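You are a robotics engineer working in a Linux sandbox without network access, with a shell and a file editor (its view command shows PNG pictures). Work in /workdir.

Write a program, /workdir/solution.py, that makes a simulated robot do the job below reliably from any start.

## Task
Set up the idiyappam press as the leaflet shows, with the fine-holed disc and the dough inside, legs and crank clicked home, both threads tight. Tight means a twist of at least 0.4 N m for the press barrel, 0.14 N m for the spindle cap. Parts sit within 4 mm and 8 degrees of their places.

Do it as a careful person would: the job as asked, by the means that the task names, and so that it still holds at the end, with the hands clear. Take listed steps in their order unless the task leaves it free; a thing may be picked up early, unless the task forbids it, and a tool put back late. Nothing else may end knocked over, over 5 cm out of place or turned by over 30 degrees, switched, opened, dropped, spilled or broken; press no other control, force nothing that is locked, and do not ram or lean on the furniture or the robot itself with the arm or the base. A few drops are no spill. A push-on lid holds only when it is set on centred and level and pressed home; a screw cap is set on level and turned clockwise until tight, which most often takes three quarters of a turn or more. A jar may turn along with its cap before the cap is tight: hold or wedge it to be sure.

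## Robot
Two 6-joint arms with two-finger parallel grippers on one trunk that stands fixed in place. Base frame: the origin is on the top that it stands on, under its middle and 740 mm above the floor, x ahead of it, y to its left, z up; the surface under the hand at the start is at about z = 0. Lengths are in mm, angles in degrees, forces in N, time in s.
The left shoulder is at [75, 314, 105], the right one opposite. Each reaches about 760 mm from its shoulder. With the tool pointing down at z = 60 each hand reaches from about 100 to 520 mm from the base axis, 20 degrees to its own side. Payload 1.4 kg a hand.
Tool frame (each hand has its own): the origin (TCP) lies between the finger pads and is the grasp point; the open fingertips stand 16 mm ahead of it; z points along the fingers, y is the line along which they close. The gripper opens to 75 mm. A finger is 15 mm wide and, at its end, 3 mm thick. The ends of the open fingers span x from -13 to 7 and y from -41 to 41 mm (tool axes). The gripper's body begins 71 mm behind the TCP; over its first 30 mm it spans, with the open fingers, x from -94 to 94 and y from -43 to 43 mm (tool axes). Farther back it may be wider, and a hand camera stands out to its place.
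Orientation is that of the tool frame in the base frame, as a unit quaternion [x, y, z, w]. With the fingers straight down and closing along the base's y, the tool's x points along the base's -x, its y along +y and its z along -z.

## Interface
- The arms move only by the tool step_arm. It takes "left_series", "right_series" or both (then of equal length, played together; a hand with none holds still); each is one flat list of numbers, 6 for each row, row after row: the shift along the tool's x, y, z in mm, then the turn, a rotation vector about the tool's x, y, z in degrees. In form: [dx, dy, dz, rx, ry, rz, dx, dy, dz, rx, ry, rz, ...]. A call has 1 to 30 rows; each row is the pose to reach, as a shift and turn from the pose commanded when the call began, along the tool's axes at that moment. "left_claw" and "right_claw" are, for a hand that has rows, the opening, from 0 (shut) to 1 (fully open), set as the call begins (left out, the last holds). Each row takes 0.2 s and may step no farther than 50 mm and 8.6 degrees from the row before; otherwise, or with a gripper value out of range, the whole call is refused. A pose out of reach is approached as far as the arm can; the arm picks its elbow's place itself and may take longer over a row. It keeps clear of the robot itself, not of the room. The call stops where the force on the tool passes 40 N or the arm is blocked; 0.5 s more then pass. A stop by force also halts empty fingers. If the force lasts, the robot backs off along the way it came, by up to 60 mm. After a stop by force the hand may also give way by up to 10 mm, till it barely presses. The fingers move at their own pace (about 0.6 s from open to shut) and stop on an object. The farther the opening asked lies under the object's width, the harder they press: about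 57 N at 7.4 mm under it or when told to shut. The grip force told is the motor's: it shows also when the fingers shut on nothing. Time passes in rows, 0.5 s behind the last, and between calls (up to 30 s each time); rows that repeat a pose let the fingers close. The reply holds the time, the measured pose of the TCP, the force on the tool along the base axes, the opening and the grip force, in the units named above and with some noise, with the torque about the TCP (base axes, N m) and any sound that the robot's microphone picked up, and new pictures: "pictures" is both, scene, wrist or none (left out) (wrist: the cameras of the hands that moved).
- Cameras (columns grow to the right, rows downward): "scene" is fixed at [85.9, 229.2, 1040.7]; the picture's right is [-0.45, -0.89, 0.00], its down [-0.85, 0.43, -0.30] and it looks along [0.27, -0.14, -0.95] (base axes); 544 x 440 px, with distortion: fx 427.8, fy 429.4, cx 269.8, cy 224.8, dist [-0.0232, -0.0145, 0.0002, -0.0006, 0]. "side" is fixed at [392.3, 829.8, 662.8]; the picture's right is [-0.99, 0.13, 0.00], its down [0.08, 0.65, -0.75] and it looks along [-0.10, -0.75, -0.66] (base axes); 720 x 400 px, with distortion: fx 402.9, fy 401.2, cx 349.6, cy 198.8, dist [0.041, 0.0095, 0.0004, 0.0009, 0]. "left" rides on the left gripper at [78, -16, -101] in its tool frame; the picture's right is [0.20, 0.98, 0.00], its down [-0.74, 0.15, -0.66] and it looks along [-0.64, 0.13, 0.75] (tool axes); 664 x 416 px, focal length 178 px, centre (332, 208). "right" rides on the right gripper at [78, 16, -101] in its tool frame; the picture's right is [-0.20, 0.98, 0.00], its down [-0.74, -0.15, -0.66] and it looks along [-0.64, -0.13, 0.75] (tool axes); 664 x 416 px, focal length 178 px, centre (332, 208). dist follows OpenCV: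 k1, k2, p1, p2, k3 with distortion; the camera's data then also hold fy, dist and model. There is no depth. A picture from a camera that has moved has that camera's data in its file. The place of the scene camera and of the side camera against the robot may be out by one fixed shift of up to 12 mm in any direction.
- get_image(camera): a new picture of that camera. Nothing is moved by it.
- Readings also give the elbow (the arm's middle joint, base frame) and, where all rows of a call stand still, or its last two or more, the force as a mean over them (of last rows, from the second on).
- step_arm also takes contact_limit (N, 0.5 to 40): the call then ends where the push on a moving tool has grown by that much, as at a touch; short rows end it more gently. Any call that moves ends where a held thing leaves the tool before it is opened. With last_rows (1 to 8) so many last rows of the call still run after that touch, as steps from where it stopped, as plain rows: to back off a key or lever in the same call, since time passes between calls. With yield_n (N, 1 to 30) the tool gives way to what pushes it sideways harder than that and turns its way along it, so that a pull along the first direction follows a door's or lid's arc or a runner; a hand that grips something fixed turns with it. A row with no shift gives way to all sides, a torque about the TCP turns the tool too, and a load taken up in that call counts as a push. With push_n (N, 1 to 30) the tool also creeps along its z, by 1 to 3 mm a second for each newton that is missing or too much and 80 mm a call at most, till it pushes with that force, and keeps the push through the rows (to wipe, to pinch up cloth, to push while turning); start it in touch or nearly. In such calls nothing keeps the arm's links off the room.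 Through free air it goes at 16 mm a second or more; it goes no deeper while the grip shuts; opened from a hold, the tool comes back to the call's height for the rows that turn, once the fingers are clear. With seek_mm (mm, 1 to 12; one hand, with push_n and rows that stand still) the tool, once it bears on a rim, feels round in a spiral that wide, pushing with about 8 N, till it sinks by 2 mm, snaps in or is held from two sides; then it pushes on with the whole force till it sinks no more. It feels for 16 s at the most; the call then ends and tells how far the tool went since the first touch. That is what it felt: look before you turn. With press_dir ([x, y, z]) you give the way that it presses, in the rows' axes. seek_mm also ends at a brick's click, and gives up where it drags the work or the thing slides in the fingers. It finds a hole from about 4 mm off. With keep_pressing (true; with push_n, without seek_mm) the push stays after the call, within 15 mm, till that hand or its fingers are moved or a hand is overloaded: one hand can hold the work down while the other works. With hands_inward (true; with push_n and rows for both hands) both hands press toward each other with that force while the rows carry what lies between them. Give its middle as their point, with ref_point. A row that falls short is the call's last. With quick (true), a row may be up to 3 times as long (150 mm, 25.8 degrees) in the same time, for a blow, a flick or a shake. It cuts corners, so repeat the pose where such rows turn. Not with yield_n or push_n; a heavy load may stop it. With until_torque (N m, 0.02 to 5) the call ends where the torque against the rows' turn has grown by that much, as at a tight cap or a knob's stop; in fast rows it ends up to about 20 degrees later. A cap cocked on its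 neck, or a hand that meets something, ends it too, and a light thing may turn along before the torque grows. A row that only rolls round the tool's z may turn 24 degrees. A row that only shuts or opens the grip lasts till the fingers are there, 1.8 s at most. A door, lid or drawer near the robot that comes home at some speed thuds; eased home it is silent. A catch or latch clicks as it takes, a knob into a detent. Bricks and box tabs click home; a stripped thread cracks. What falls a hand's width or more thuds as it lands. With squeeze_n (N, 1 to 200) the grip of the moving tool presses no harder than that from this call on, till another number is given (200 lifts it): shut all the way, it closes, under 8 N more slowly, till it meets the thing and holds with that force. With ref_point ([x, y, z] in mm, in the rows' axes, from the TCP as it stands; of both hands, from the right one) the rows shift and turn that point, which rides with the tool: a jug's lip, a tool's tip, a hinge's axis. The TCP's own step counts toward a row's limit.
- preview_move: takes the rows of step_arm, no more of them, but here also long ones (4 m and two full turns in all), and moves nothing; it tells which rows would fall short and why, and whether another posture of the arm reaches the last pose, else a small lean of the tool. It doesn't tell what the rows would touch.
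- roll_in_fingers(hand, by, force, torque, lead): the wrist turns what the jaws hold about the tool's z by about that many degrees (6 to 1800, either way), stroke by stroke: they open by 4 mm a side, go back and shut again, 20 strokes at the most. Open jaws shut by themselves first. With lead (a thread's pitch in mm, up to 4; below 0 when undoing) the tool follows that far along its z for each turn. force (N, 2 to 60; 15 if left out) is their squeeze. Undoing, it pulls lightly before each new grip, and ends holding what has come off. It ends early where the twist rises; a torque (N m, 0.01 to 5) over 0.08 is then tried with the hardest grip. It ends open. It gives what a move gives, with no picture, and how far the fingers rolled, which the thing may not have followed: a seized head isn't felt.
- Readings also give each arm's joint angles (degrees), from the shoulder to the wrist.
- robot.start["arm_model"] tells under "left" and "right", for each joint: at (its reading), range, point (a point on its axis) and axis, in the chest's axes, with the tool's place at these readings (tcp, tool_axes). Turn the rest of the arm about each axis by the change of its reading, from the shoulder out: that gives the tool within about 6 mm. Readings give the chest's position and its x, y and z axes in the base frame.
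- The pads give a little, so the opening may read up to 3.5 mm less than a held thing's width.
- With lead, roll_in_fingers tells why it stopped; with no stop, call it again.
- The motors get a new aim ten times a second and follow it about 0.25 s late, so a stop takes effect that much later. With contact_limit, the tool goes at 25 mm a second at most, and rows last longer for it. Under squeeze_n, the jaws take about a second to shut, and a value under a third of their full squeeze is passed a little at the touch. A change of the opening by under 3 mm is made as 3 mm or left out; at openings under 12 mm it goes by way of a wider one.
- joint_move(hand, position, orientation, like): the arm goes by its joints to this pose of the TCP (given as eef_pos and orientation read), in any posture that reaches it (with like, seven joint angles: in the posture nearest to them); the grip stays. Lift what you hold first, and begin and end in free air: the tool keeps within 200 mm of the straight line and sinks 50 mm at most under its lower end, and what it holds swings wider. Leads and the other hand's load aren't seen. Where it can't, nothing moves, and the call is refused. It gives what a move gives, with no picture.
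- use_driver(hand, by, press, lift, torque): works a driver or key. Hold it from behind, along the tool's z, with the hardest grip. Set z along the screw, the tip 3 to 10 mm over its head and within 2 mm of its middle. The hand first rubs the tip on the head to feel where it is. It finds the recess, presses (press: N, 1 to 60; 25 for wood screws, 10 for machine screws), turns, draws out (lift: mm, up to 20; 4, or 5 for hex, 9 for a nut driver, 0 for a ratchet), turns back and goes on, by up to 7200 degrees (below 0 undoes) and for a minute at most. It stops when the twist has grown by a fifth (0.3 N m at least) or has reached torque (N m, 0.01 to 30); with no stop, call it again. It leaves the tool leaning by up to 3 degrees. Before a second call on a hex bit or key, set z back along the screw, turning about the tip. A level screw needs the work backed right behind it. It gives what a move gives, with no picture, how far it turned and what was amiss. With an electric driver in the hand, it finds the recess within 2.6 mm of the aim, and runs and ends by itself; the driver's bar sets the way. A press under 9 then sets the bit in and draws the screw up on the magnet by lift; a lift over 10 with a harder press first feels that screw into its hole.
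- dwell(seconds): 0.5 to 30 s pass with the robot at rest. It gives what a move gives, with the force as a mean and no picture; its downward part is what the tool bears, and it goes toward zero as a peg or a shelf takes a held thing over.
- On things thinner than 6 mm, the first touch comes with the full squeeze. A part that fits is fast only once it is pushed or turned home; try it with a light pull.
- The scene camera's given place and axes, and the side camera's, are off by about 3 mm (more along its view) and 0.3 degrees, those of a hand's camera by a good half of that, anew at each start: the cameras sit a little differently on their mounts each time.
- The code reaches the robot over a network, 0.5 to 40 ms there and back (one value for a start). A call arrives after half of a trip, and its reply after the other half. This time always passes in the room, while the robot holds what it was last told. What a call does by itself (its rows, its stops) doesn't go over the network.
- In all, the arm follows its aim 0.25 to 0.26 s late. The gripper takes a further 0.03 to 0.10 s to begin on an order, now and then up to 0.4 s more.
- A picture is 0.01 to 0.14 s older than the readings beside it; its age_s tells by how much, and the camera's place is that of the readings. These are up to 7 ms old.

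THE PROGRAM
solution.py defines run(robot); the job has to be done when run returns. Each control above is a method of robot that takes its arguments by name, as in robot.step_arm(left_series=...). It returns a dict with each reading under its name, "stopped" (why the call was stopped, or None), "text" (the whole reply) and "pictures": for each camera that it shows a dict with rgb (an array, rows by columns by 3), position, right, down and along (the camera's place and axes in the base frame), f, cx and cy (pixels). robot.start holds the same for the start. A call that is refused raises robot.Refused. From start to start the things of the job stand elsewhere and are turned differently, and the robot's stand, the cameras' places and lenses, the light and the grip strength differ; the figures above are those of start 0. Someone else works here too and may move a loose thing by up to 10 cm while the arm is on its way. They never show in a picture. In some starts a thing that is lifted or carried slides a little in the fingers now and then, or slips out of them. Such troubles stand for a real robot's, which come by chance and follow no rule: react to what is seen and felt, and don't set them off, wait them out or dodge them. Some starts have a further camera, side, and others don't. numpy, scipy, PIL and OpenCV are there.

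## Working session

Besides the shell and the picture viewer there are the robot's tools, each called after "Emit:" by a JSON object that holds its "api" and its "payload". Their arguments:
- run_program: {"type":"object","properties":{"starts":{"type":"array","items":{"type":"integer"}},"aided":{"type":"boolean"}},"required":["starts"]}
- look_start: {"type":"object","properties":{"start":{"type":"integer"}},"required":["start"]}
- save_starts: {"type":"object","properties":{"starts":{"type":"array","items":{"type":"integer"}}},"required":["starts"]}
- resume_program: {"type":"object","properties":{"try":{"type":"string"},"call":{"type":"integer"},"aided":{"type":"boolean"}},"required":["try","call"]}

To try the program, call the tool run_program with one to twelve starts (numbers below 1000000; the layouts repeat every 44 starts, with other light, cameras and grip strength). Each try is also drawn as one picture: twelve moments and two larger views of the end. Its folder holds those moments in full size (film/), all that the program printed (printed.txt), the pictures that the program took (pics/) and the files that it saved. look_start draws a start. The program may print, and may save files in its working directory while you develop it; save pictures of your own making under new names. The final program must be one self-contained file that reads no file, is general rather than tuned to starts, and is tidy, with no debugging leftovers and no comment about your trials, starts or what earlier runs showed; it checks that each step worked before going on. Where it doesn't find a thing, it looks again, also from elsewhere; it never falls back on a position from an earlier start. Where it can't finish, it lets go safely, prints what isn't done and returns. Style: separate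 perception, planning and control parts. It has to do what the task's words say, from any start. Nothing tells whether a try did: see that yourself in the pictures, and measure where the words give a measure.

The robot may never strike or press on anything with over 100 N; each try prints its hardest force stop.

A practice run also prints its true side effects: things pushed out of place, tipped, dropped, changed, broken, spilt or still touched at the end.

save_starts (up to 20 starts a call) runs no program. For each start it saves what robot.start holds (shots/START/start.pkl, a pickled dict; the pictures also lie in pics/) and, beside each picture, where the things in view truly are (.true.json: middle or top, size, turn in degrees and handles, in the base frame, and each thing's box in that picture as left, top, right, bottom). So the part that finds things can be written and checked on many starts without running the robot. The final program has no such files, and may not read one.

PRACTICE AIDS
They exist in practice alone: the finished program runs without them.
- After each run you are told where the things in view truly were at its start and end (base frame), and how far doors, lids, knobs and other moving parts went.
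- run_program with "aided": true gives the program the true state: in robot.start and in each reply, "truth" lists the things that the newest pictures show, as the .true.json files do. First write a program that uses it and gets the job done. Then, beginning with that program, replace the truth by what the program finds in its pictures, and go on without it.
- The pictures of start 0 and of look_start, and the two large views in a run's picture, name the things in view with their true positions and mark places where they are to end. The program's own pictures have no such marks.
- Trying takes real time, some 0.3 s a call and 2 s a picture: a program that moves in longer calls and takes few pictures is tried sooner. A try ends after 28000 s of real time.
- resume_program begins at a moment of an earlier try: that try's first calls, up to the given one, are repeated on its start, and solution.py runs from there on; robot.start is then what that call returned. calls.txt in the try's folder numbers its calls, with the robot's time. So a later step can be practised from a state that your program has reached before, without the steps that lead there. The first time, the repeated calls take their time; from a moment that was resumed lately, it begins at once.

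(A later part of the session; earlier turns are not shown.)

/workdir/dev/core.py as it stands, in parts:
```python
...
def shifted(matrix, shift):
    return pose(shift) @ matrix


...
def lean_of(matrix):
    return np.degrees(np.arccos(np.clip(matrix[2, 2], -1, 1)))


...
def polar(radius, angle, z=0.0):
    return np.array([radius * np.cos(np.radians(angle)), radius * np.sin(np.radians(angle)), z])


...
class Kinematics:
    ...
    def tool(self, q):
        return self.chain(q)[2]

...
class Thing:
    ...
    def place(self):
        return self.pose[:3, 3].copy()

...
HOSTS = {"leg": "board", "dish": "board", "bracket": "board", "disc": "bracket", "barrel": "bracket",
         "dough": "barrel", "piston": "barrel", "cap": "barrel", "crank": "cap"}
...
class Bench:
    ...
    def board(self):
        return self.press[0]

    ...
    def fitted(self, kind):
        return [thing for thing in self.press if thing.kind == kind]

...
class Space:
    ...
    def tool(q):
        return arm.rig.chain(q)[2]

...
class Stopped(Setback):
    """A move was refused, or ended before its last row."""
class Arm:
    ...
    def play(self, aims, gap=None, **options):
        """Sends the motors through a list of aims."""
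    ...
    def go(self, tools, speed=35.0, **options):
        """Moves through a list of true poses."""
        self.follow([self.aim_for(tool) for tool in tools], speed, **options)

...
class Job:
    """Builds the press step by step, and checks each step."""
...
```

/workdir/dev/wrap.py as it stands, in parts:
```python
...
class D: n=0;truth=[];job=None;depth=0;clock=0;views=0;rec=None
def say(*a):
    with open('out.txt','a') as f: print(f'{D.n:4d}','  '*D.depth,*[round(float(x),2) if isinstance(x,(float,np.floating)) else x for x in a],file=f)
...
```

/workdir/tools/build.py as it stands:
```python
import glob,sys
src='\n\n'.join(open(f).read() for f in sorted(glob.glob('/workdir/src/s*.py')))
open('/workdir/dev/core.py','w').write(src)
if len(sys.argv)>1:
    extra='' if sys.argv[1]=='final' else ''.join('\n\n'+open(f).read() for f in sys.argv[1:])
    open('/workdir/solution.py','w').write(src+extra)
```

Emit:
{"api": "run_program", "payload": {"starts": [322,323,326,309,310,311,312,313], "aided": true}}

```text
start 322: the program ran to its end; ended at 1071 s after 645 calls; force stops 0; side effects: none; picture: runs/037_start322/film.png
truly, at the start (base frame, mm): round press board middle [332.0, 94.0, 10.0], turned -102.0 degrees; noodle dish middle [321.0, 458.0, 14.0], turned -90.0 degrees; three-cornered bracket middle [326.0, 305.0, 15.0], turned -90.0 degrees; fine-holed disc middle [230.0, -181.0, 16.0], turned -96.0 degrees; rice dough roll middle [329.0, -103.0, 31.0], turned -96.0 degrees; brass piston middle [316.0, -180.0, 16.0], turned -96.0 degrees; press leg middle [459.0, 478.0, 54.0], turned -90.0 degrees; press leg middle [459.0, 423.0, 54.0], turned -90.0 degrees; press leg middle [459.0, 368.0, 54.0], turned -90.0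 degrees; press barrel middle [411.0, -136.0, 44.0], turned -96.0 degrees; spindle cap middle [399.0, -249.0, 39.0], turned -96.0 degrees; press crank middle [305.0, -287.0, 23.0], turned -96.0 degrees; dark tray middle [318.0, -210.0, 7.0], turned -96.0 degrees; slotted disc middle [222.0, -261.0, 16.0], turned -96.0 degrees; dark tray middle [361.0, 373.0, 10.0], turned -90.0 degrees; star-holed disc middle [238.0, -102.0, 16.0], turned -96.0 degrees
truly, at the end (base frame, mm): round press board middle [331.0, 97.0, 10.0], turned -107.0 degrees; noodle dish middle [333.0, 99.0, 30.0], turned -162.0 degrees; three-cornered bracket middle [345.0, 93.0, 101.0], turned -108.0 degrees; fine-holed disc middle [331.0, 97.0, 97.0], turned -67.0 degrees; rice dough roll middle [331.0, 99.0, 126.0], turned -75.0 degrees; brass piston middle [330.0, 98.0, 165.0], turned -70.0 degrees; press leg middle [317.0, 158.0, 54.0], turned -134.0 degrees; press leg middle [285.0, 55.0, 54.0], turned -160.0 degrees; press leg middle [390.0, 78.0, 54.0], turned -139.0 degrees; press barrel middle [323.0, 78.0, 139.0], turned -111.0 degrees; spindle cap middle [331.0, 98.0, 204.0], turned -50.0 degrees; press crank middle [323.0, 71.0, 246.0], turned -107.0 degrees; slotted disc middle [222.0, -261.0, 16.0], turned -96.0 degrees; dark tray middle [361.0, 373.0, 10.0], turned -90.0 degrees
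The press is set up.

start 323: the program ran to its end; ended at 1240 s after 739 calls; force stops 0; side effects: none; picture: runs/037_start323/film.png
truly, at the start (base frame, mm): round press board middle [305.0, 164.0, 10.0], turned -84.0 degrees; noodle dish middle [280.0, 542.0, 14.0], turned -78.0 degrees; three-cornered bracket middle [318.0, 394.0, 15.0], turned -78.0 degrees; fine-holed disc middle [249.0, -81.0, 16.0], turned -97.0 degrees; rice dough roll middle [350.0, -5.0, 31.0], turned -97.0 degrees; brass piston middle [335.0, -81.0, 16.0], turned -97.0 degrees; press leg middle [410.0, 592.0, 54.0], turned -78.0 degrees; press leg middle [422.0, 538.0, 54.0], turned -78.0 degrees; press leg middle [434.0, 484.0, 54.0], turned -78.0 degrees; press barrel middle [431.0, -40.0, 44.0], turned -97.0 degrees; spindle cap middle [417.0, -152.0, 39.0], turned -97.0 degrees; press crank middle [321.0, -188.0, 23.0], turned -97.0 degrees; dark tray middle [337.0, 468.0, 10.0], turned -78.0 degrees; dark tray middle [336.0, -112.0, 7.0], turned -97.0 degrees; slotted disc middle [239.0, -160.0, 16.0], turned -97.0 degrees; press leaflet middle [615.0, 170.0, 133.0], turned -90.0 degrees
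truly, at the end (base frame, mm): round press board middle [306.0, 164.0, 10.0], turned -86.0 degrees; noodle dish middle [307.0, 164.0, 30.0], turned -141.0 degrees; three-cornered bracket middle [321.0, 165.0, 101.0], turned -86.0 degrees; fine-holed disc middle [305.0, 164.0, 97.0], turned -66.0 degrees; rice dough roll middle [306.0, 164.0, 126.0], turned -94.0 degrees; brass piston middle [306.0, 164.0, 165.0], turned -77.0 degrees; press leg middle [367.0, 169.0, 54.0], turned -158.0 degrees; press leg middle [279.0, 108.0, 54.0], turned -156.0 degrees; press leg middle [271.0, 215.0, 54.0], turned -129.0 degrees; press barrel middle [305.0, 143.0, 139.0], turned -90.0 degrees; spindle cap middle [305.0, 164.0, 204.0], turned -91.0 degrees; press crank middle [307.0, 137.0, 246.0], turned -86.0 degrees; dark tray middle [337.0, 468.0, 10.0], turned -78.0 degrees
Setback (set in the bracket): stopped in row 6 (left hand): the held thing left the tool; the commanded pose is now the measured one
Setback (set in the piston): stopped in row 5 (left hand): the held thing left the tool; the commanded pose is now the measured one
The press is set up.

start 326: the program ran to its end; ended at 1148 s after 671 calls; force stops 0; side effects: none; picture: runs/037_start326/film.png
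truly, at the start (base frame, mm): round press board middle [354.0, 161.0, 10.0], turned -76.0 degrees; noodle dish middle [300.0, 550.0, 14.0], turned -100.0 degrees; three-cornered bracket middle [279.0, 399.0, 15.0], turned -100.0 degrees; fine-holed disc middle [268.0, -96.0, 16.0], turned -91.0 degrees; rice dough roll middle [358.0, -9.0, 31.0], turned -91.0 degrees; brass piston middle [353.0, -87.0, 16.0], turned -91.0 degrees; press leg middle [440.0, 546.0, 54.0], turned -100.0 degrees; press leg middle [430.0, 492.0, 54.0], turned -100.0 degrees; press leg middle [420.0, 437.0, 54.0], turned -100.0 degrees; press barrel middle [443.0, -34.0, 44.0], turned -91.0 degrees; spindle cap middle [442.0, -148.0, 39.0], turned -91.0 degrees; press crank middle [352.0, -194.0, 23.0], turned -91.0 degrees; slotted disc middle [267.0, -176.0, 16.0], turned -91.0 degrees; dark tray middle [357.0, -117.0, 7.0], turned -91.0 degrees; dark tray middle [325.0, 460.0, 10.0], turned -100.0 degrees; star-holed disc middle [268.0, -16.0, 16.0], turned -91.0 degrees
truly, at the end (base frame, mm): round press board middle [353.0, 163.0, 10.0], turned -80.0 degrees; noodle dish middle [354.0, 162.0, 30.0], turned -158.0 degrees; three-cornered bracket middle [348.0, 148.0, 101.0], turned 159.0 degrees; fine-holed disc middle [353.0, 163.0, 97.0], turned -60.0 degrees; rice dough roll middle [354.0, 164.0, 126.0], turned -64.0 degrees; brass piston middle [354.0, 162.0, 165.0], turned -64.0 degrees; press leg middle [313.0, 210.0, 54.0], turned -156.0 degrees; press leg middle [332.0, 104.0, 54.0], turned -151.0 degrees; press leg middle [414.0, 173.0, 54.0], turned -128.0 degrees; press barrel middle [355.0, 141.0, 139.0], turned -85.0 degrees; spindle cap middle [353.0, 162.0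, 204.0], turned -82.0 degrees; press crank middle [358.0, 136.0, 246.0], turned -79.0 degrees; dark tray middle [325.0, 460.0, 10.0], turned -100.0 degrees
Setback (set in the dough): the dough is not where it was
The press is set up.

start 309: the program ran to its end; ended at 1021 s after 640 calls; force stops 0; side effects: none; picture: runs/037_start309/film.png
truly, at the start (base frame, mm): round press board middle [365.0, 161.0, 10.0], turned -95.0 degrees; noodle dish middle [311.0, 539.0, 14.0], turned -92.0 degrees; three-cornered bracket middle [311.0, 386.0, 15.0], turned -92.0 degrees; fine-holed disc middle [268.0, -91.0, 16.0], turned -90.0 degrees; rice dough roll middle [359.0, -3.0, 31.0], turned -90.0 degrees; brass piston middle [353.0, -81.0, 16.0], turned -90.0 degrees; press leg middle [449.0, 554.0, 54.0], turned -92.0 degrees; press leg middle [448.0, 499.0, 54.0], turned -92.0 degrees; press leg middle [446.0, 444.0, 54.0], turned -92.0 degrees; press barrel middle [443.0, -28.0, 44.0], turned -90.0 degrees; spindle cap middle [442.0, -142.0, 39.0], turned -90.0 degrees; press crank middle [352.0, -188.0, 23.0], turned -90.0 degrees; slotted disc middle [267.0, -171.0, 16.0], turned -90.0 degrees; dark tray middle [348.0, 453.0, 10.0], turned -92.0 degrees; dark tray middle [358.0, -111.0, 7.0], turned -90.0 degrees; star-holed disc middle [268.0, -11.0, 16.0], turned -90.0 degrees
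truly, at the end (base frame, mm): round press board middle [364.0, 159.0, 10.0], turned -97.0 degrees; noodle dish middle [365.0, 159.0, 30.0], turned -162.0 degrees; three-cornered bracket middle [379.0, 157.0, 101.0], turned -97.0 degrees; fine-holed disc middle [364.0, 158.0, 97.0], turned -56.0 degrees; rice dough roll middle [364.0, 159.0, 126.0], turned -70.0 degrees; brass piston middle [365.0, 159.0, 165.0], turned -62.0 degrees; press leg middle [327.0, 109.0, 54.0], turned -163.0 degrees; press leg middle [339.0, 216.0, 54.0], turned -122.0 degrees; press leg middle [426.0, 152.0, 54.0], turned -137.0 degrees; press barrel middle [361.0, 138.0, 139.0], turned -99.0 degrees; spindle cap middle [364.0, 159.0, 204.0], turned -82.0 degrees; press crank middle [360.0, 132.0, 246.0], turned -98.0 degrees; dark tray middle [348.0, 453.0, 10.0], turned -92.0 degrees
The press is set up.

start 310: the program ran to its end; ended at 1016 s after 637 calls; force stops 0; side effects: none; picture: runs/037_start310/film.png
truly, at the start (base frame, mm): round press board middle [331.0, 168.0, 10.0], turned -96.0 degrees; noodle dish middle [295.0, 528.0, 14.0], turned -85.0 degrees; three-cornered bracket middle [315.0, 376.0, 15.0], turned -85.0 degrees; fine-holed disc middle [244.0, -91.0, 16.0], turned -84.0 degrees; rice dough roll middle [325.0, 6.0, 31.0], turned -84.0 degrees; brass piston middle [328.0, -73.0, 16.0], turned -84.0 degrees; press leg middle [430.0, 561.0, 54.0], turned -85.0 degrees; press leg middle [435.0, 506.0, 54.0], turned -85.0 degrees; press leg middle [441.0, 451.0, 54.0], turned -85.0 degrees; press barrel middle [412.0, -10.0, 44.0], turned -84.0 degrees; spindle cap middle [423.0, -123.0, 39.0], turned -84.0 degrees; press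 crank middle [338.0, -179.0, 23.0], turned -84.0 degrees; slotted disc middle [252.0, -171.0, 16.0], turned -84.0 degrees; dark tray middle [335.0, -102.0, 7.0], turned -84.0 degrees; dark tray middle [343.0, 447.0, 10.0], turned -85.0 degrees; star-holed disc middle [236.0, -11.0, 16.0], turned -84.0 degrees
truly, at the end (base frame, mm): round press board middle [330.0, 167.0, 10.0], turned -98.0 degrees; noodle dish middle [329.0, 169.0, 30.0], turned -155.0 degrees; three-cornered bracket middle [345.0, 165.0, 101.0], turned -99.0 degrees; fine-holed disc middle [329.0, 168.0, 97.0], turned -49.0 degrees; rice dough roll middle [330.0, 167.0, 126.0], turned -78.0 degrees; brass piston middle [330.0, 168.0, 165.0], turned -56.0 degrees; press leg middle [391.0, 159.0, 54.0], turned -159.0 degrees; press leg middle [307.0, 225.0, 54.0], turned -148.0 degrees; press leg middle [292.0, 119.0, 54.0], turned -146.0 degrees; press barrel middle [325.0, 147.0, 139.0], turned -102.0 degrees; spindle cap middle [329.0, 167.0, 204.0], turned -77.0 degrees; press crank middle [326.0, 140.0, 246.0], turned -97.0 degrees; dark tray middle [343.0, 447.0, 10.0], turned -85.0 degrees; slotted disc middle [252.0, -171.0, 16.0], turned -84.0 degrees
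The press is set up.

start 311: the program ran to its end; ended at 1277 s after 761 calls; force stops 0; side effects: none; picture: runs/037_start311/film.png
truly, at the start (base frame, mm): round press board middle [344.0, -40.0, 10.0], turned -92.0 degrees; noodle dish middle [324.0, 313.0, 14.0], turned -92.0 degrees; three-cornered bracket middle [325.0, 160.0, 15.0], turned -92.0 degrees; fine-holed disc middle [228.0, -287.0, 16.0], turned -87.0 degrees; rice dough roll middle [313.0, -195.0, 31.0], turned -87.0 degrees; brass piston middle [312.0, -273.0, 16.0], turned -87.0 degrees; press leg middle [462.0, 329.0, 54.0], turned -92.0 degrees; press leg middle [460.0, 274.0, 54.0], turned -92.0 degrees; press leg middle [459.0, 219.0, 54.0], turned -92.0 degrees; press barrel middle [399.0, -215.0, 44.0], turned -87.0 degrees; spindle cap middle [405.0, -328.0, 39.0], turned -87.0 degrees; press crank middle [318.0, -380.0, 23.0], turned -87.0 degrees; dark tray middle [361.0, 227.0, 10.0], turned -92.0 degrees; dark tray middle [319.0, -303.0, 7.0], turned -87.0 degrees; slotted disc middle [232.0, -367.0, 16.0], turned -87.0 degrees; star-holed disc middle [224.0, -207.0, 16.0], turned -87.0 degrees
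truly, at the end (base frame, mm): round press board middle [343.0, -39.0, 10.0], turned -95.0 degrees; noodle dish middle [342.0, -37.0, 30.0], turned -119.0 degrees; three-cornered bracket middle [359.0, -41.0, 101.0], turned -96.0 degrees; fine-holed disc middle [344.0, -39.0, 97.0], turned -10.0 degrees; rice dough roll middle [345.0, -38.0, 126.0], turned -68.0 degrees; brass piston middle [344.0, -39.0, 165.0], turned -38.0 degrees; press leg middle [307.0, -90.0, 54.0], turned -157.0 degrees; press leg middle [317.0, 17.0, 54.0], turned -139.0 degrees; press leg middle [405.0, -45.0, 54.0], turned -128.0 degrees; press barrel middle [340.0, -60.0, 139.0], turned -99.0 degrees; spindle cap middle [343.0, -39.0, 204.0], turned -41.0 degrees; press crank middle [341.0, -66.0, 246.0], turned -95.0 degrees; slotted disc middle [232.0, -367.0, 16.0], turned -87.0 degrees; dark tray middle [319.0, -303.0, 7.0], turned -87.0 degrees; star-holed disc middle [224.0, -207.0, 16.0], turned -87.0 degrees
Setback (set in the piston): the piston does not show in its place
The press is set up.

start 312: the program ran to its end; ended at 1160 s after 707 calls; force stops 0; side effects: none; picture: runs/037_start312/film.png
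truly, at the start (base frame, mm): round press board middle [297.0, 121.0, 10.0], turned -89.0 degrees; noodle dish middle [257.0, 516.0, 14.0], turned -96.0 degrees; three-cornered bracket middle [245.0, 364.0, 15.0], turned -96.0 degrees; fine-holed disc middle [197.0, -124.0, 16.0], turned -93.0 degrees; rice dough roll middle [292.0, -41.0, 31.0], turned -93.0 degrees; brass piston middle [283.0, -119.0, 16.0], turned -93.0 degrees; press leg middle [396.0, 521.0, 54.0], turned -96.0 degrees; press leg middle [390.0, 466.0, 54.0], turned -96.0 degrees; press leg middle [384.0, 411.0, 54.0], turned -96.0 degrees; press barrel middle [376.0, -70.0, 44.0], turned -93.0 degrees; spindle cap middle [369.0, -184.0, 39.0], turned -93.0 degrees; press crank middle [276.0, -226.0, 23.0], turned -93.0 degrees; dark tray middle [287.0, 427.0, 10.0], turned -96.0 degrees; dark tray middle [286.0, -149.0, 7.0], turned -93.0 degrees; slotted disc middle [193.0, -204.0, 16.0], turned -93.0 degrees; press leaflet middle [567.0, 98.0, 133.0], turned -90.0 degrees
truly, at the end (base frame, mm): round press board middle [297.0, 122.0, 10.0], turned -95.0 degrees; noodle dish middle [298.0, 122.0, 30.0], turned -172.0 degrees; three-cornered bracket middle [288.0, 110.0, 101.0], turned 144.0 degrees; fine-holed disc middle [297.0, 122.0, 97.0], turned -66.0 degrees; rice dough roll middle [297.0, 123.0, 126.0], turned -93.0 degrees; brass piston middle [298.0, 122.0, 165.0], turned -72.0 degrees; press leg middle [271.0, 178.0, 54.0], turned -170.0 degrees; press leg middle [262.0, 71.0, 54.0], turned -164.0 degrees; press leg middle [359.0, 117.0, 54.0], turned -153.0 degrees; press barrel middle [294.0, 101.0, 139.0], turned -99.0 degrees; spindle cap middle [297.0, 122.0, 204.0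], turned -92.0 degrees; press crank middle [296.0, 95.0, 246.0], turned -93.0 degrees; dark tray middle [287.0, 427.0, 10.0], turned -96.0 degrees; slotted disc middle [193.0, -204.0, 16.0], turned -93.0 degrees
Setback (set in the dish): the dish sits off its place
The press is set up.

start 313: the program ran to its end; ended at 1379 s after 806 calls; force stops 0; side effects: none; picture: runs/037_start313/film.png
truly, at the start (base frame, mm): round press board middle [328.0, -125.0, 10.0], turned -107.0 degrees; noodle dish middle [280.0, 266.0, 14.0], turned -101.0 degrees; three-cornered bracket middle [257.0, 115.0, 15.0], turned -101.0 degrees; fine-holed disc middle [268.0, -385.0, 16.0], turned -87.0 degrees; rice dough roll middle [352.0, -292.0, 31.0], turned -87.0 degrees; brass piston middle [352.0, -371.0, 16.0], turned -87.0 degrees; press leg middle [419.0, 260.0, 54.0], turned -101.0 degrees; press leg middle [409.0, 206.0, 54.0], turned -101.0 degrees; press leg middle [399.0, 152.0, 54.0], turned -101.0 degrees; press barrel middle [439.0, -312.0, 44.0], turned -87.0 degrees; spindle cap middle [445.0, -425.0, 39.0], turned -87.0 degrees; press crank middle [358.0, -478.0, 23.0], turned -87.0 degrees; dark tray middle [359.0, -400.0, 7.0], turned -87.0 degrees; star-holed disc middle [263.0, -306.0, 16.0], turned -87.0 degrees; dark tray middle [304.0, 175.0, 10.0], turned -101.0 degrees; slotted disc middle [272.0, -465.0, 16.0], turned -87.0 degrees
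truly, at the end (base frame, mm): round press board middle [328.0, -126.0, 10.0], turned -110.0 degrees; noodle dish middle [327.0, -127.0, 30.0], turned 145.0 degrees; three-cornered bracket middle [343.0, -132.0, 101.0], turned -110.0 degrees; fine-holed disc middle [328.0, -127.0, 97.0], turned -35.0 degrees; rice dough roll middle [328.0, -127.0, 126.0], turned -55.0 degrees; brass piston middle [329.0, -126.0, 165.0], turned -44.0 degrees; press leg middle [281.0, -166.0, 54.0], turned -162.0 degrees; press leg middle [317.0, -65.0, 54.0], turned -144.0 degrees; press leg middle [387.0, -147.0, 54.0], turned -134.0 degrees; press barrel middle [320.0, -146.0, 139.0], turned -113.0 degrees; spindle cap middle [329.0, -127.0, 204.0], turned -36.0 degrees; press crank middle [320.0, -152.0, 246.0], turned -109.0 degrees; slotted disc middle [272.0, -465.0, 16.0], turned -87.0 degrees; star-holed disc middle [263.0, -306.0, 16.0], turned -87.0 degrees; dark tray middle [359.0, -400.0, 7.0], turned -87.0 degrees
Setback (set in the dish): the dish sits off its place
Setback (set in the piston): stopped in row 6 (right hand): the held thing left the tool; the commanded pose is now the measured one
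Setback (set in the cap): stopped in row 6 (right hand): the held thing left the tool; the commanded pose is now the measured one
The press is set up.
```

```bash
cd /workdir; grep -B24 -m1 "SETBACK" runs/037_start311/out.txt | cut -c1-210;  grep -A60 -m1 "SETBACK" runs/037_start311/out.txt | grep -vE "travel|approach" | head -20| cut -c1-210
```

```text
 495  sight_press 0.51 board@[343.7 -35.6  -0. ] err[ 0.7  3.4 -0. ] yaw-0.2 tilt 0.0/0 | dough@[345.2 -34.8  99. ] err[ 0.2  4.2 -0. ] yaw0.0 tilt 0.0/0 trim [-0.9 -0.4 -0.9  0.4 -2.2 -3. ]
 495  TRUE-taken [ 1.3  0.2 -1.5] tilt 0 0.45 TRUE-grip [ 1.  -0.3 -1.7] 0.75
 496  approach z 179.0 miss [2.2 0.6 2.9] [ 0.6 -0.1 -0.2] F [3.7 3.2 2.3] gap 12.1
 497  approach z 174.0 miss [1.1 1.1 6.3] [ 0.9 -0.5 -0.1] F [4.1 1.6 2.1] gap 12.1
 498  press 3 hd 57.73 lag 0.11 miss [0.3 0.9 1.9] z 180.18 F [-2.  -2.4  0. ] M 0.02 gap 12.1
 499  press 6 hd 57.73 lag 0.29 miss [-0.5  1.4  1.6] z 179.83 F [-2.6 -1.3  2.4] M 0.03 gap 12.1
 501  travel right [344.8 -35.2 212.9] 58 22 gap 12.1
 502  sight_held 0.62 [-0.2  0.6  0.2] [ 0.4  0.  -0. ]
 502  sight_press 0.52 board@[343.7 -35.6  -0. ] err[ 0.7  3.4 -0. ] yaw-0.3 tilt 0.0/0 | dough@[345.1 -34.7  99. ] err[ 0.1  4.3 -0. ] yaw0.0 tilt 0.0/0 trim [-1.4 -0.6 -0.2  0.5 -2.4 -2.1]
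 502  TRUE-taken [ 1.9  0.2 -1.1] tilt 1 0.48 TRUE-grip [ 1.6 -0.3 -1.3] 0.62
 503  approach z 189.0 miss [1.2 0.1 0.3] [ 0.2 -0.1 -0.1] F [5.4 5.5 3.2] gap 12.1
 504  approach z 184.0 miss [0.  0.2 0.6] [ 0.   0.1 -0.1] F [4.  2.5 2.6] gap 12.1
 505  sight_held 0.63 [-0.2  0.4  0.2] [ 0.4  0.1 -0. ]
 505  sight_press 0.53 board@[343.7 -35.8  -0. ] err[ 0.7  3.2 -0. ] yaw0.0 tilt 0.0/0 | dough@[345.1 -34.9  99. ] err[ 0.1  4.1 -0. ] yaw-0.0 tilt 0.0/0 trim [-2.   0.5 -1.4  0.8 -2.  -2.6]
 505  TRUE-taken [ 1.7  0.6 -1.3] tilt 1 0.48 TRUE-grip [ 1.5  0.2 -1.5] 0.11
 506  approach z 179.0 miss [ 0.3 -0.8  1. ] [ 0.2 -0.1 -0.2] F [3.9 2.2 2.1] gap 12.1
 507  approach z 174.0 miss [-0.9 -1.1  4.3] [ 0.3 -0.4 -0.1] F [4.8 2.1 3.6] gap 12.1
 508  press 3 hd 57.73 lag 0.14 miss [-2.7 -1.1 -4.9] z 171.46 F [-2.3 -2.9 -4. ] M 0.02 gap 12.1
 509  approach z 169.0 miss [-1.4 -0.8 -1.8] [-0.4  0.3 -0.2] F [3.3 2.6 0.5] gap 12.1
 510  approach z 164.0 miss [-1.2 -0.9 -0.1] [-0.3  0.2 -0.1] F [3.5 3.9 2. ] gap 12.1
 511  press 0.0 hd 57.58 lag 0.09 miss [-0.3  0.   0.1] z 164.02 F [ 0.5 -0.2 -0.2] M 0.02 gap 12.1
 512  fingers 20 -> 20.0
 514  sight_press 0.54 board@[343.6 -35.6  -0. ] err[ 0.6  3.4 -0. ] yaw-0.3 tilt 0.0/0 | dough@[345.  -34.7  99. ] err[ 0.   4.3 -0. ] yaw0.0 tilt 0.0/0 trim [-2.4 -0.2 -0.5  0.6 -1.9 -2.1]
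 514  sight_fitted 0.38 piston@[344.8 -34.6 153.2] err[1.8 4.4 0.2] yaw0.0 tilt 0.8/0 off [0.6 0.5 0.2]
 514  !!! SETBACK the piston does not show in its place
 514  !!! SETBACK the piston does not show in its place
 516  LOOK AGAIN 6
 544  stock cpu 194.59 missing {'piston': 1}
 544  NEW board@[343.6 -34.7  -0. ] err[ 0.6  4.3 -0. ] yaw0.3 tilt 0.0/0
 544  === STEP 9 piston clock 877.7 cpu 194.59
 546  sight_press 0.52 board@[343.7 -35.4  -0. ] err[ 0.7  3.6 -0. ] yaw0.2 tilt 0.0/0 | dough@[345.1 -34.5  99. ] err[0.1 4.5 0. ] yaw0.0 tilt 0.0/0 trim [-3.5  0.2 -0.6  0.3 -1.3 -2.4]
 546  sight_fitted 0.47 piston@[345.4 -33.3 152.9] err[ 2.4  5.7 -0.1] yaw-0.0 tilt 1.2/0 off [ 1.   1.5 -0.1]
 546  sight_press 0.53 board@[343.7 -35.4  -0. ] err[ 0.7  3.6 -0. ] yaw0.2 tilt 0.0/0 | dough@[345.2 -34.5  99. ] err[0.2 4.5 0. ] yaw0.0 tilt 0.0/0 trim [-3.6  0.3 -0.6  0.3 -1.4 -2.5]
 546  sight_fitted 0.47 piston@[345.4 -33.4 152.9] err[ 2.4  5.6 -0.1] yaw0.0 tilt 1.2/0 off [ 1.   1.5 -0.1]
 546  === STEP 10 cap clock 912.6 cpu 196.26
 548  sight_part 0.48 cap@[ 405.8 -323.8    4.2] err[0.8 4.2 0.2] yaw-0.0 tilt 0.0/0 trim [ 1.1  1.7 -1.8 -1.5 -0.4 -0.6]
 551  sight_part 0.53 cap@[ 405.4 -324.     4.2] err[0.4 4.  0.2] yaw-0.0 tilt 0.0/0 trim [ 1.2  2.9 -2.1 -1.7 -0.2 -1.5]
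 554  fingers 0 -> 57.4
 557  sight_held 0.58 [0.2 0.2 0.1] [ 0.2 -0.3  0. ]
 557  sight_press 0.46 board@[343.7 -35.4  -0. ] err[ 0.7  3.6 -0. ] yaw0.2 tilt 0.0/0 | piston@[345.3 -33.4 153. ] err[ 2.3  5.6 -0. ] yaw-0.0 tilt 0.0/0 trim [-2.9  0.4 -0.7 -0.2 -1.5 -2.9]
 557  TRUE-taken [ 1.  -0.8 -0.8] tilt 1 0.5 TRUE-grip [ 0.7 -0.8 -0.9] 0.13
 560  sight_held 0.57 [0.1 0.2 0. ] [ 0.2 -0.2  0. ]
 560  sight_press 0.49 board@[343.6 -35.3  -0. ] err[ 0.6  3.7 -0. ] yaw0.2 tilt 0.0/0 | piston@[345.3 -33.3 153. ] err[ 2.3  5.7 -0. ] yaw-0.0 tilt 0.0/0 trim [-2.3  1.  -1.  -0.3 -1.7 -2.1]
 560  TRUE-taken [ 1.2  0.1 -1.2] tilt 1 0.85 TRUE-grip [ 1.   0.  -1.2] 0.59
 563  press 3 hd 43.76 lag 0.13 miss [-1.   1.2  1.8] z 179.27 F [-0.8 -0.3  0.6] M 0.03 gap 57.4
```

```bash
cd /workdir; for s in 312 313; do grep -B32 -m1 "SETBACK" runs/037_start$s/out.txt | grep -vE "approach z (9|8|7|6|5|4)" | cut -c1-180; done
```

```text
 132  approach z 22.81 miss [ 0.  -1.   0.9] [0.3 0.4 0. ] F [-0.4  1.   2.2] gap 24.8
 133  approach z 17.81 miss [0.4 0.7 0. ] [0.  0.5 0.1] F [-0.2  0.9  1.4] gap 24.8
 134  fingers 0 -> 1.4
 136  travel left [296.4 161.3 129.9] -9 4 gap 1.4
 137  sight_held 0.54 [ 2.6  0.2 -1.7] [ 1.6 -1.9  1.7]
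 137  sight_press 0.51 board@[288.1 114.9  -0. ] err[-8.9 -6.1 -0. ] yaw0.5 tilt 0.0/0 | leg@[256.7 168.3   7. ] err[-9.3 -5.7  0. ] yaw0.0 tilt 0.0/0 trim [-0.6  2.  -1.1 -1.  -0.
 137  TRUE-taken [ 3.8  0.7 -3. ] tilt 2 0.99 TRUE-grip [ 1.2  0.1 -1.3] 3.19
 138  approach z 111.0 miss [ 2.6  3.3 -2.2] [0.3 0.3 0.3] F [-0.4 -0.8  2.1] gap 1.4
 139  approach z 106.0 miss [ 1.   0.1 -2.3] [ 0.1 -0.2 -0.4] F [ 3.8 -0.8  0.9] gap 1.4
 140  sight_held 0.55 [ 1.5  0.9 -0. ] [1.1 1.5 1.2]
 140  sight_press 0.52 board@[288.2 114.8  -0. ] err[-8.8 -6.2 -0. ] yaw0.5 tilt 0.0/0 | leg@[256.7 168.3   7. ] err[-9.3 -5.7  0. ] yaw-0.0 tilt 0.0/0 trim [ 0.   2.2 -1.1 -1.1 -0
 140  TRUE-taken [ 3.2  1.4 -2.5] tilt 2 2.29 TRUE-grip [ 1.9  0.2 -2.4] 3.23
 141  approach z 100.27 miss [ 0.6  0.1 -0.4] [-0.1  0.1 -0.1] F [ 3.5 -0.9  2.4] gap 1.4
 152  approach z 37.2 miss [ 0.6 -0.3  0.1] [ 0.2 -0.2 -0.1] F [ 0.9 -0.4  0.8] gap 1.3
 153  approach z 31.47 miss [ 0.5 -0.5 -1.1] [ 0.2 -0.2 -0.1] F [-0.4  1.2  0.3] gap 1.3
 154  approach z 25.73 miss [ 0.7 -0.1  0.1] [ 0.3 -0.1 -0.1] F [ 1.  -1.5  1.5] gap 1.3
 155  approach z 20.0 miss [0.7 0.6 1.8] [ 0.2 -0.1  0. ] F [-0.3  0.1  4. ] gap 1.4
 156  press 3 hd -10.19 lag 0.15 miss [0.5 0.5 1.7] z 21.5 F [ 1.5 -0.2  3.1] M -0.02 gap 1.4
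 157  press 0.0 hd -10.04 lag 0.02 miss [0.5 0.7 0.1] z 21.54 F [-1.1  0.5  1.1] M 0.0 gap 1.4
 158  fingers 14 -> 14.4
 160  sight_press 0.48 board@[288.  114.9  -0. ] err[-9.  -6.1 -0. ] yaw0.5 tilt 0.0/0 | leg@[256.5 168.3   7. ] err[-9.5 -5.7  0. ] yaw0.0 tilt 0.0/0 trim [ 1.6  1.8 -0.6 -1.1 -1.
 160  sight_fitted 0.77 dish@[291.6 114.9  20. ] err[-9.4 -6.1  0. ] yaw0.0 tilt 0.0/0 off [3.6 0.  0. ]
 160  !!! SETBACK the dish sits off its place
 140  approach z 23.64 miss [-0.3  0.4  0.1] [-0.3  0.4  0.1] F [2.5 0.2 1.6] gap 25.1
 141  approach z 18.64 miss [-0.4  0.3 -0.1] [-0.4  0.3  0. ] F [0.5 0.8 1.7] gap 25.1
 142  fingers 0 -> 2.6
 144  travel left [295.6 -91.1 129.8] -132 4 gap 2.6
 145  sight_held 0.62 [-0.3 -0.9 -3.6] [ 0.6 -0.2 -0.5]
 145  sight_press 0.52 board@[ 331.1 -123.5   -0. ] err[ 3.1  0.5 -0. ] yaw0.4 tilt 0.0/0 | leg@[ 286.1 -166.2    7. ] err[4.1 0.8 0. ] yaw0.0 tilt 0.0/0 trim [ 2.  -0.2  0.3 -0.6 
 145  TRUE-taken [ 0.9 -1.8 -2.3] tilt 2 0.83 TRUE-grip [ 0.  -2.2  1.3] 0.72
 146  approach z 111.0 miss [-0.2 -0.5 -3.3] [ 0.   0.5 -0.1] F [ 0.7 -1.6  2.4] gap 2.6
 147  approach z 106.0 miss [ 0.2  0.8 -1.8] [ 0.2  0.4 -0.1] F [ 1.8 -5.9  0.4] gap 2.6
 148  sight_held 0.6 [-0.3 -1.  -3.7] [ 0.6 -0.2 -0.5]
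 148  sight_press 0.5 board@[ 331.2 -123.5   -0. ] err[ 3.2  0.5 -0. ] yaw0.6 tilt 0.0/0 | leg@[ 286.3 -166.3    7. ] err[4.3 0.7 0. ] yaw0.0 tilt 0.0/0 trim [ 2.   0.3  0.8 -0.8  
 148  TRUE-taken [ 1.2 -1.8 -2.1] tilt 1 0.86 TRUE-grip [ 0.3 -2.2  1.6] 0.6
 149  approach z 100.27 miss [0.  0.1 1.8] [-0.5  0.3  0. ] F [ 3.4 -6.5  3.1] gap 2.6
 160  approach z 37.2 miss [-0.2 -0.6  1.7] [-0.6  0.3  0.1] F [-0.8 -0.6  0.4] gap 2.6
 161  approach z 31.47 miss [-0.7  1.  -0. ] [-0.4  0.4  0.1] F [-0.7  0.8  1.7] gap 2.6
 162  approach z 25.73 miss [-0.1 -0.4 -1.1] [-0.1  0.5  0.2] F [-0.6 -0.7  1.7] gap 2.6
 163  approach z 20.0 miss [0.6 0.7 0.3] [-0.1  0.5  0.3] F [ 2.6 -5.   0.3] gap 2.6
 164  press 3 hd -131.86 lag 0.23 miss [-0.5  1.7 -1.9] z 17.65 F [-0.2 -2.   1.9] M 0.01 gap 2.6
 165  press 0.0 hd -131.63 lag -0.09 miss [-0.8 -0.4  0.1] z 17.79 F [ 1.  -1.2 -0.1] M -0.01 gap 2.6
 166  fingers 14 -> 13.6
 168  sight_press 0.56 board@[ 330.8 -123.2   -0. ] err[ 2.8  0.8 -0. ] yaw0.5 tilt 0.0/0 | leg@[ 285.8 -165.8    7. ] err[3.8 1.2 0. ] yaw0.0 tilt 0.0/0 trim [0.6 0.1 0.5 0.2 2.  
 168  sight_fitted 0.61 dish@[ 329.9 -120.2   20. ] err[ 2.9  0.8 -0. ] yaw-0.0 tilt 0.0/0 off [-0.9  3.  -0. ]
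 168  !!! SETBACK the dish sits off its place
```

```bash
cd /workdir; cat dev/drop.py; grep -h "left the tool" runs/0[2-3]*/out.txt | grep SETBACK | wc -l; for f in $(grep -l "left the tool" runs/0[2-3]*/out.txt); do awk -v f=$f '/=== STEP/{k=$5} /fingers 0/{g=$1} /SETBACK stopped in row/{print substr(f,6,12),k,$1-g,$7}' $f; done | tr '\n' ';'
```

```text
# ---------------- practice only: drops parts on purpose to exercise the recovery ----------------
_set_in=Job.set_in
def set_in(j,arm,heading):
    if not hasattr(D,'drops'):
        D.rng=np.random.default_rng(int(abs(j.bench.board.place[1])*1000)%100000)
        D.drops=set(D.rng.choice(DROP_KINDS,DROP_COUNT,replace=False))
    kind=arm.held.kind
    if kind in D.drops:
        D.drops.remove(kind);how=HANDLING[kind]
        tool=j.aim_in(arm,heading,how.entry+ABOVE_ENTRY)
        corners=route(arm,j.space(arm),hand_hulls(arm.gap)+Thing(kind,arm.grip).hulls(),arm.aim,arm.aim_for(tool))
        aims=[arm.aim]
        for c in corners: aims+=arm.between(aims[-1],c,28)
        k=0 if D.rng.random()<DROP_EARLY else int(D.rng.uniform(.1,.85)*len(aims))
        if k: arm.play(aims[1:k+1])
        at=(arm.tool@arm.grip)[:3,3];say('DROP',kind,at);print('DROP',D.n,kind,at)
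        arm.held=None
        arm.play((aims[k+1:k+4] if k else [])+[aims[min(k+3,len(aims)-1)] if k else arm.aim]*4,min(arm.gap+12,75))
        raise Stopped('dropped on purpose')
    return _set_in(j,arm,heading)
Job.set_in=set_in
DROP_KINDS=['leg','leg','dish','bracket','disc','barrel','dough','piston','cap','crank'];DROP_COUNT=2;DROP_EARLY=.3
20
021_start1/o set 1 5;023_start0/o set 2 15;024_start16/ set 1 6;024_start17/ set 1 5;025_start47/ dough 2 12;026_start50/ barrel 1 6;030_start142 disc 2 4;030_start97/ disc 1 5;032_start181 cap 1 5;032_start187 crank 1 6;033_start233 bracket 1 5;035_start265 bracket 2 4;035_start265 bracket 2 5;035_start266 cap 1 6;036_start322 leg 1 6;036_start324 dish 1 5;037_start313 piston 1 6;037_start313 cap 1 6;037_start323 bracket 1 6;037_start323 piston 1 5;
```

```bash
cd /workdir; cat > dev/dropleg.py <<'E'
# ---------------- practice only: lets legs fall just over their stand, and stops after the legs ----------------
_set_in=Job.set_in
def set_in(j,arm,heading):
    if not hasattr(D,'drops'):
        D.rng=np.random.default_rng(int(abs(j.bench.board.place[1])*1000)%100000);D.drops=set()
    n=len(j.bench.fitted('leg'))
    if arm.held.kind=='leg' and n not in D.drops and lean_of(arm.source)<20:
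        D.drops.add(n)
        arm.go([shifted(arm.tool,polar(D.rng.uniform(2,7),D.rng.uniform(0,360)))])
        at=(arm.tool@arm.grip)[:3,3];say('DROP leg',at);print('DROP',D.n,at)
        arm.held=None
        arm.play([arm.aim]*4,min(arm.gap+8,75))
        raise Stopped('dropped on purpose')
    return _set_in(j,arm,heading)
Job.set_in=set_in
for k in list(HOSTS)[1:]: pass
_remaining=Job.remaining
Job.remaining=lambda j:(s for s in _remaining(j) if 'leg' in s[0] or 'look' in s[0])
E
python tools/build.py dev/wrap.py dev/dropleg.py
```

```text
(no output)
```

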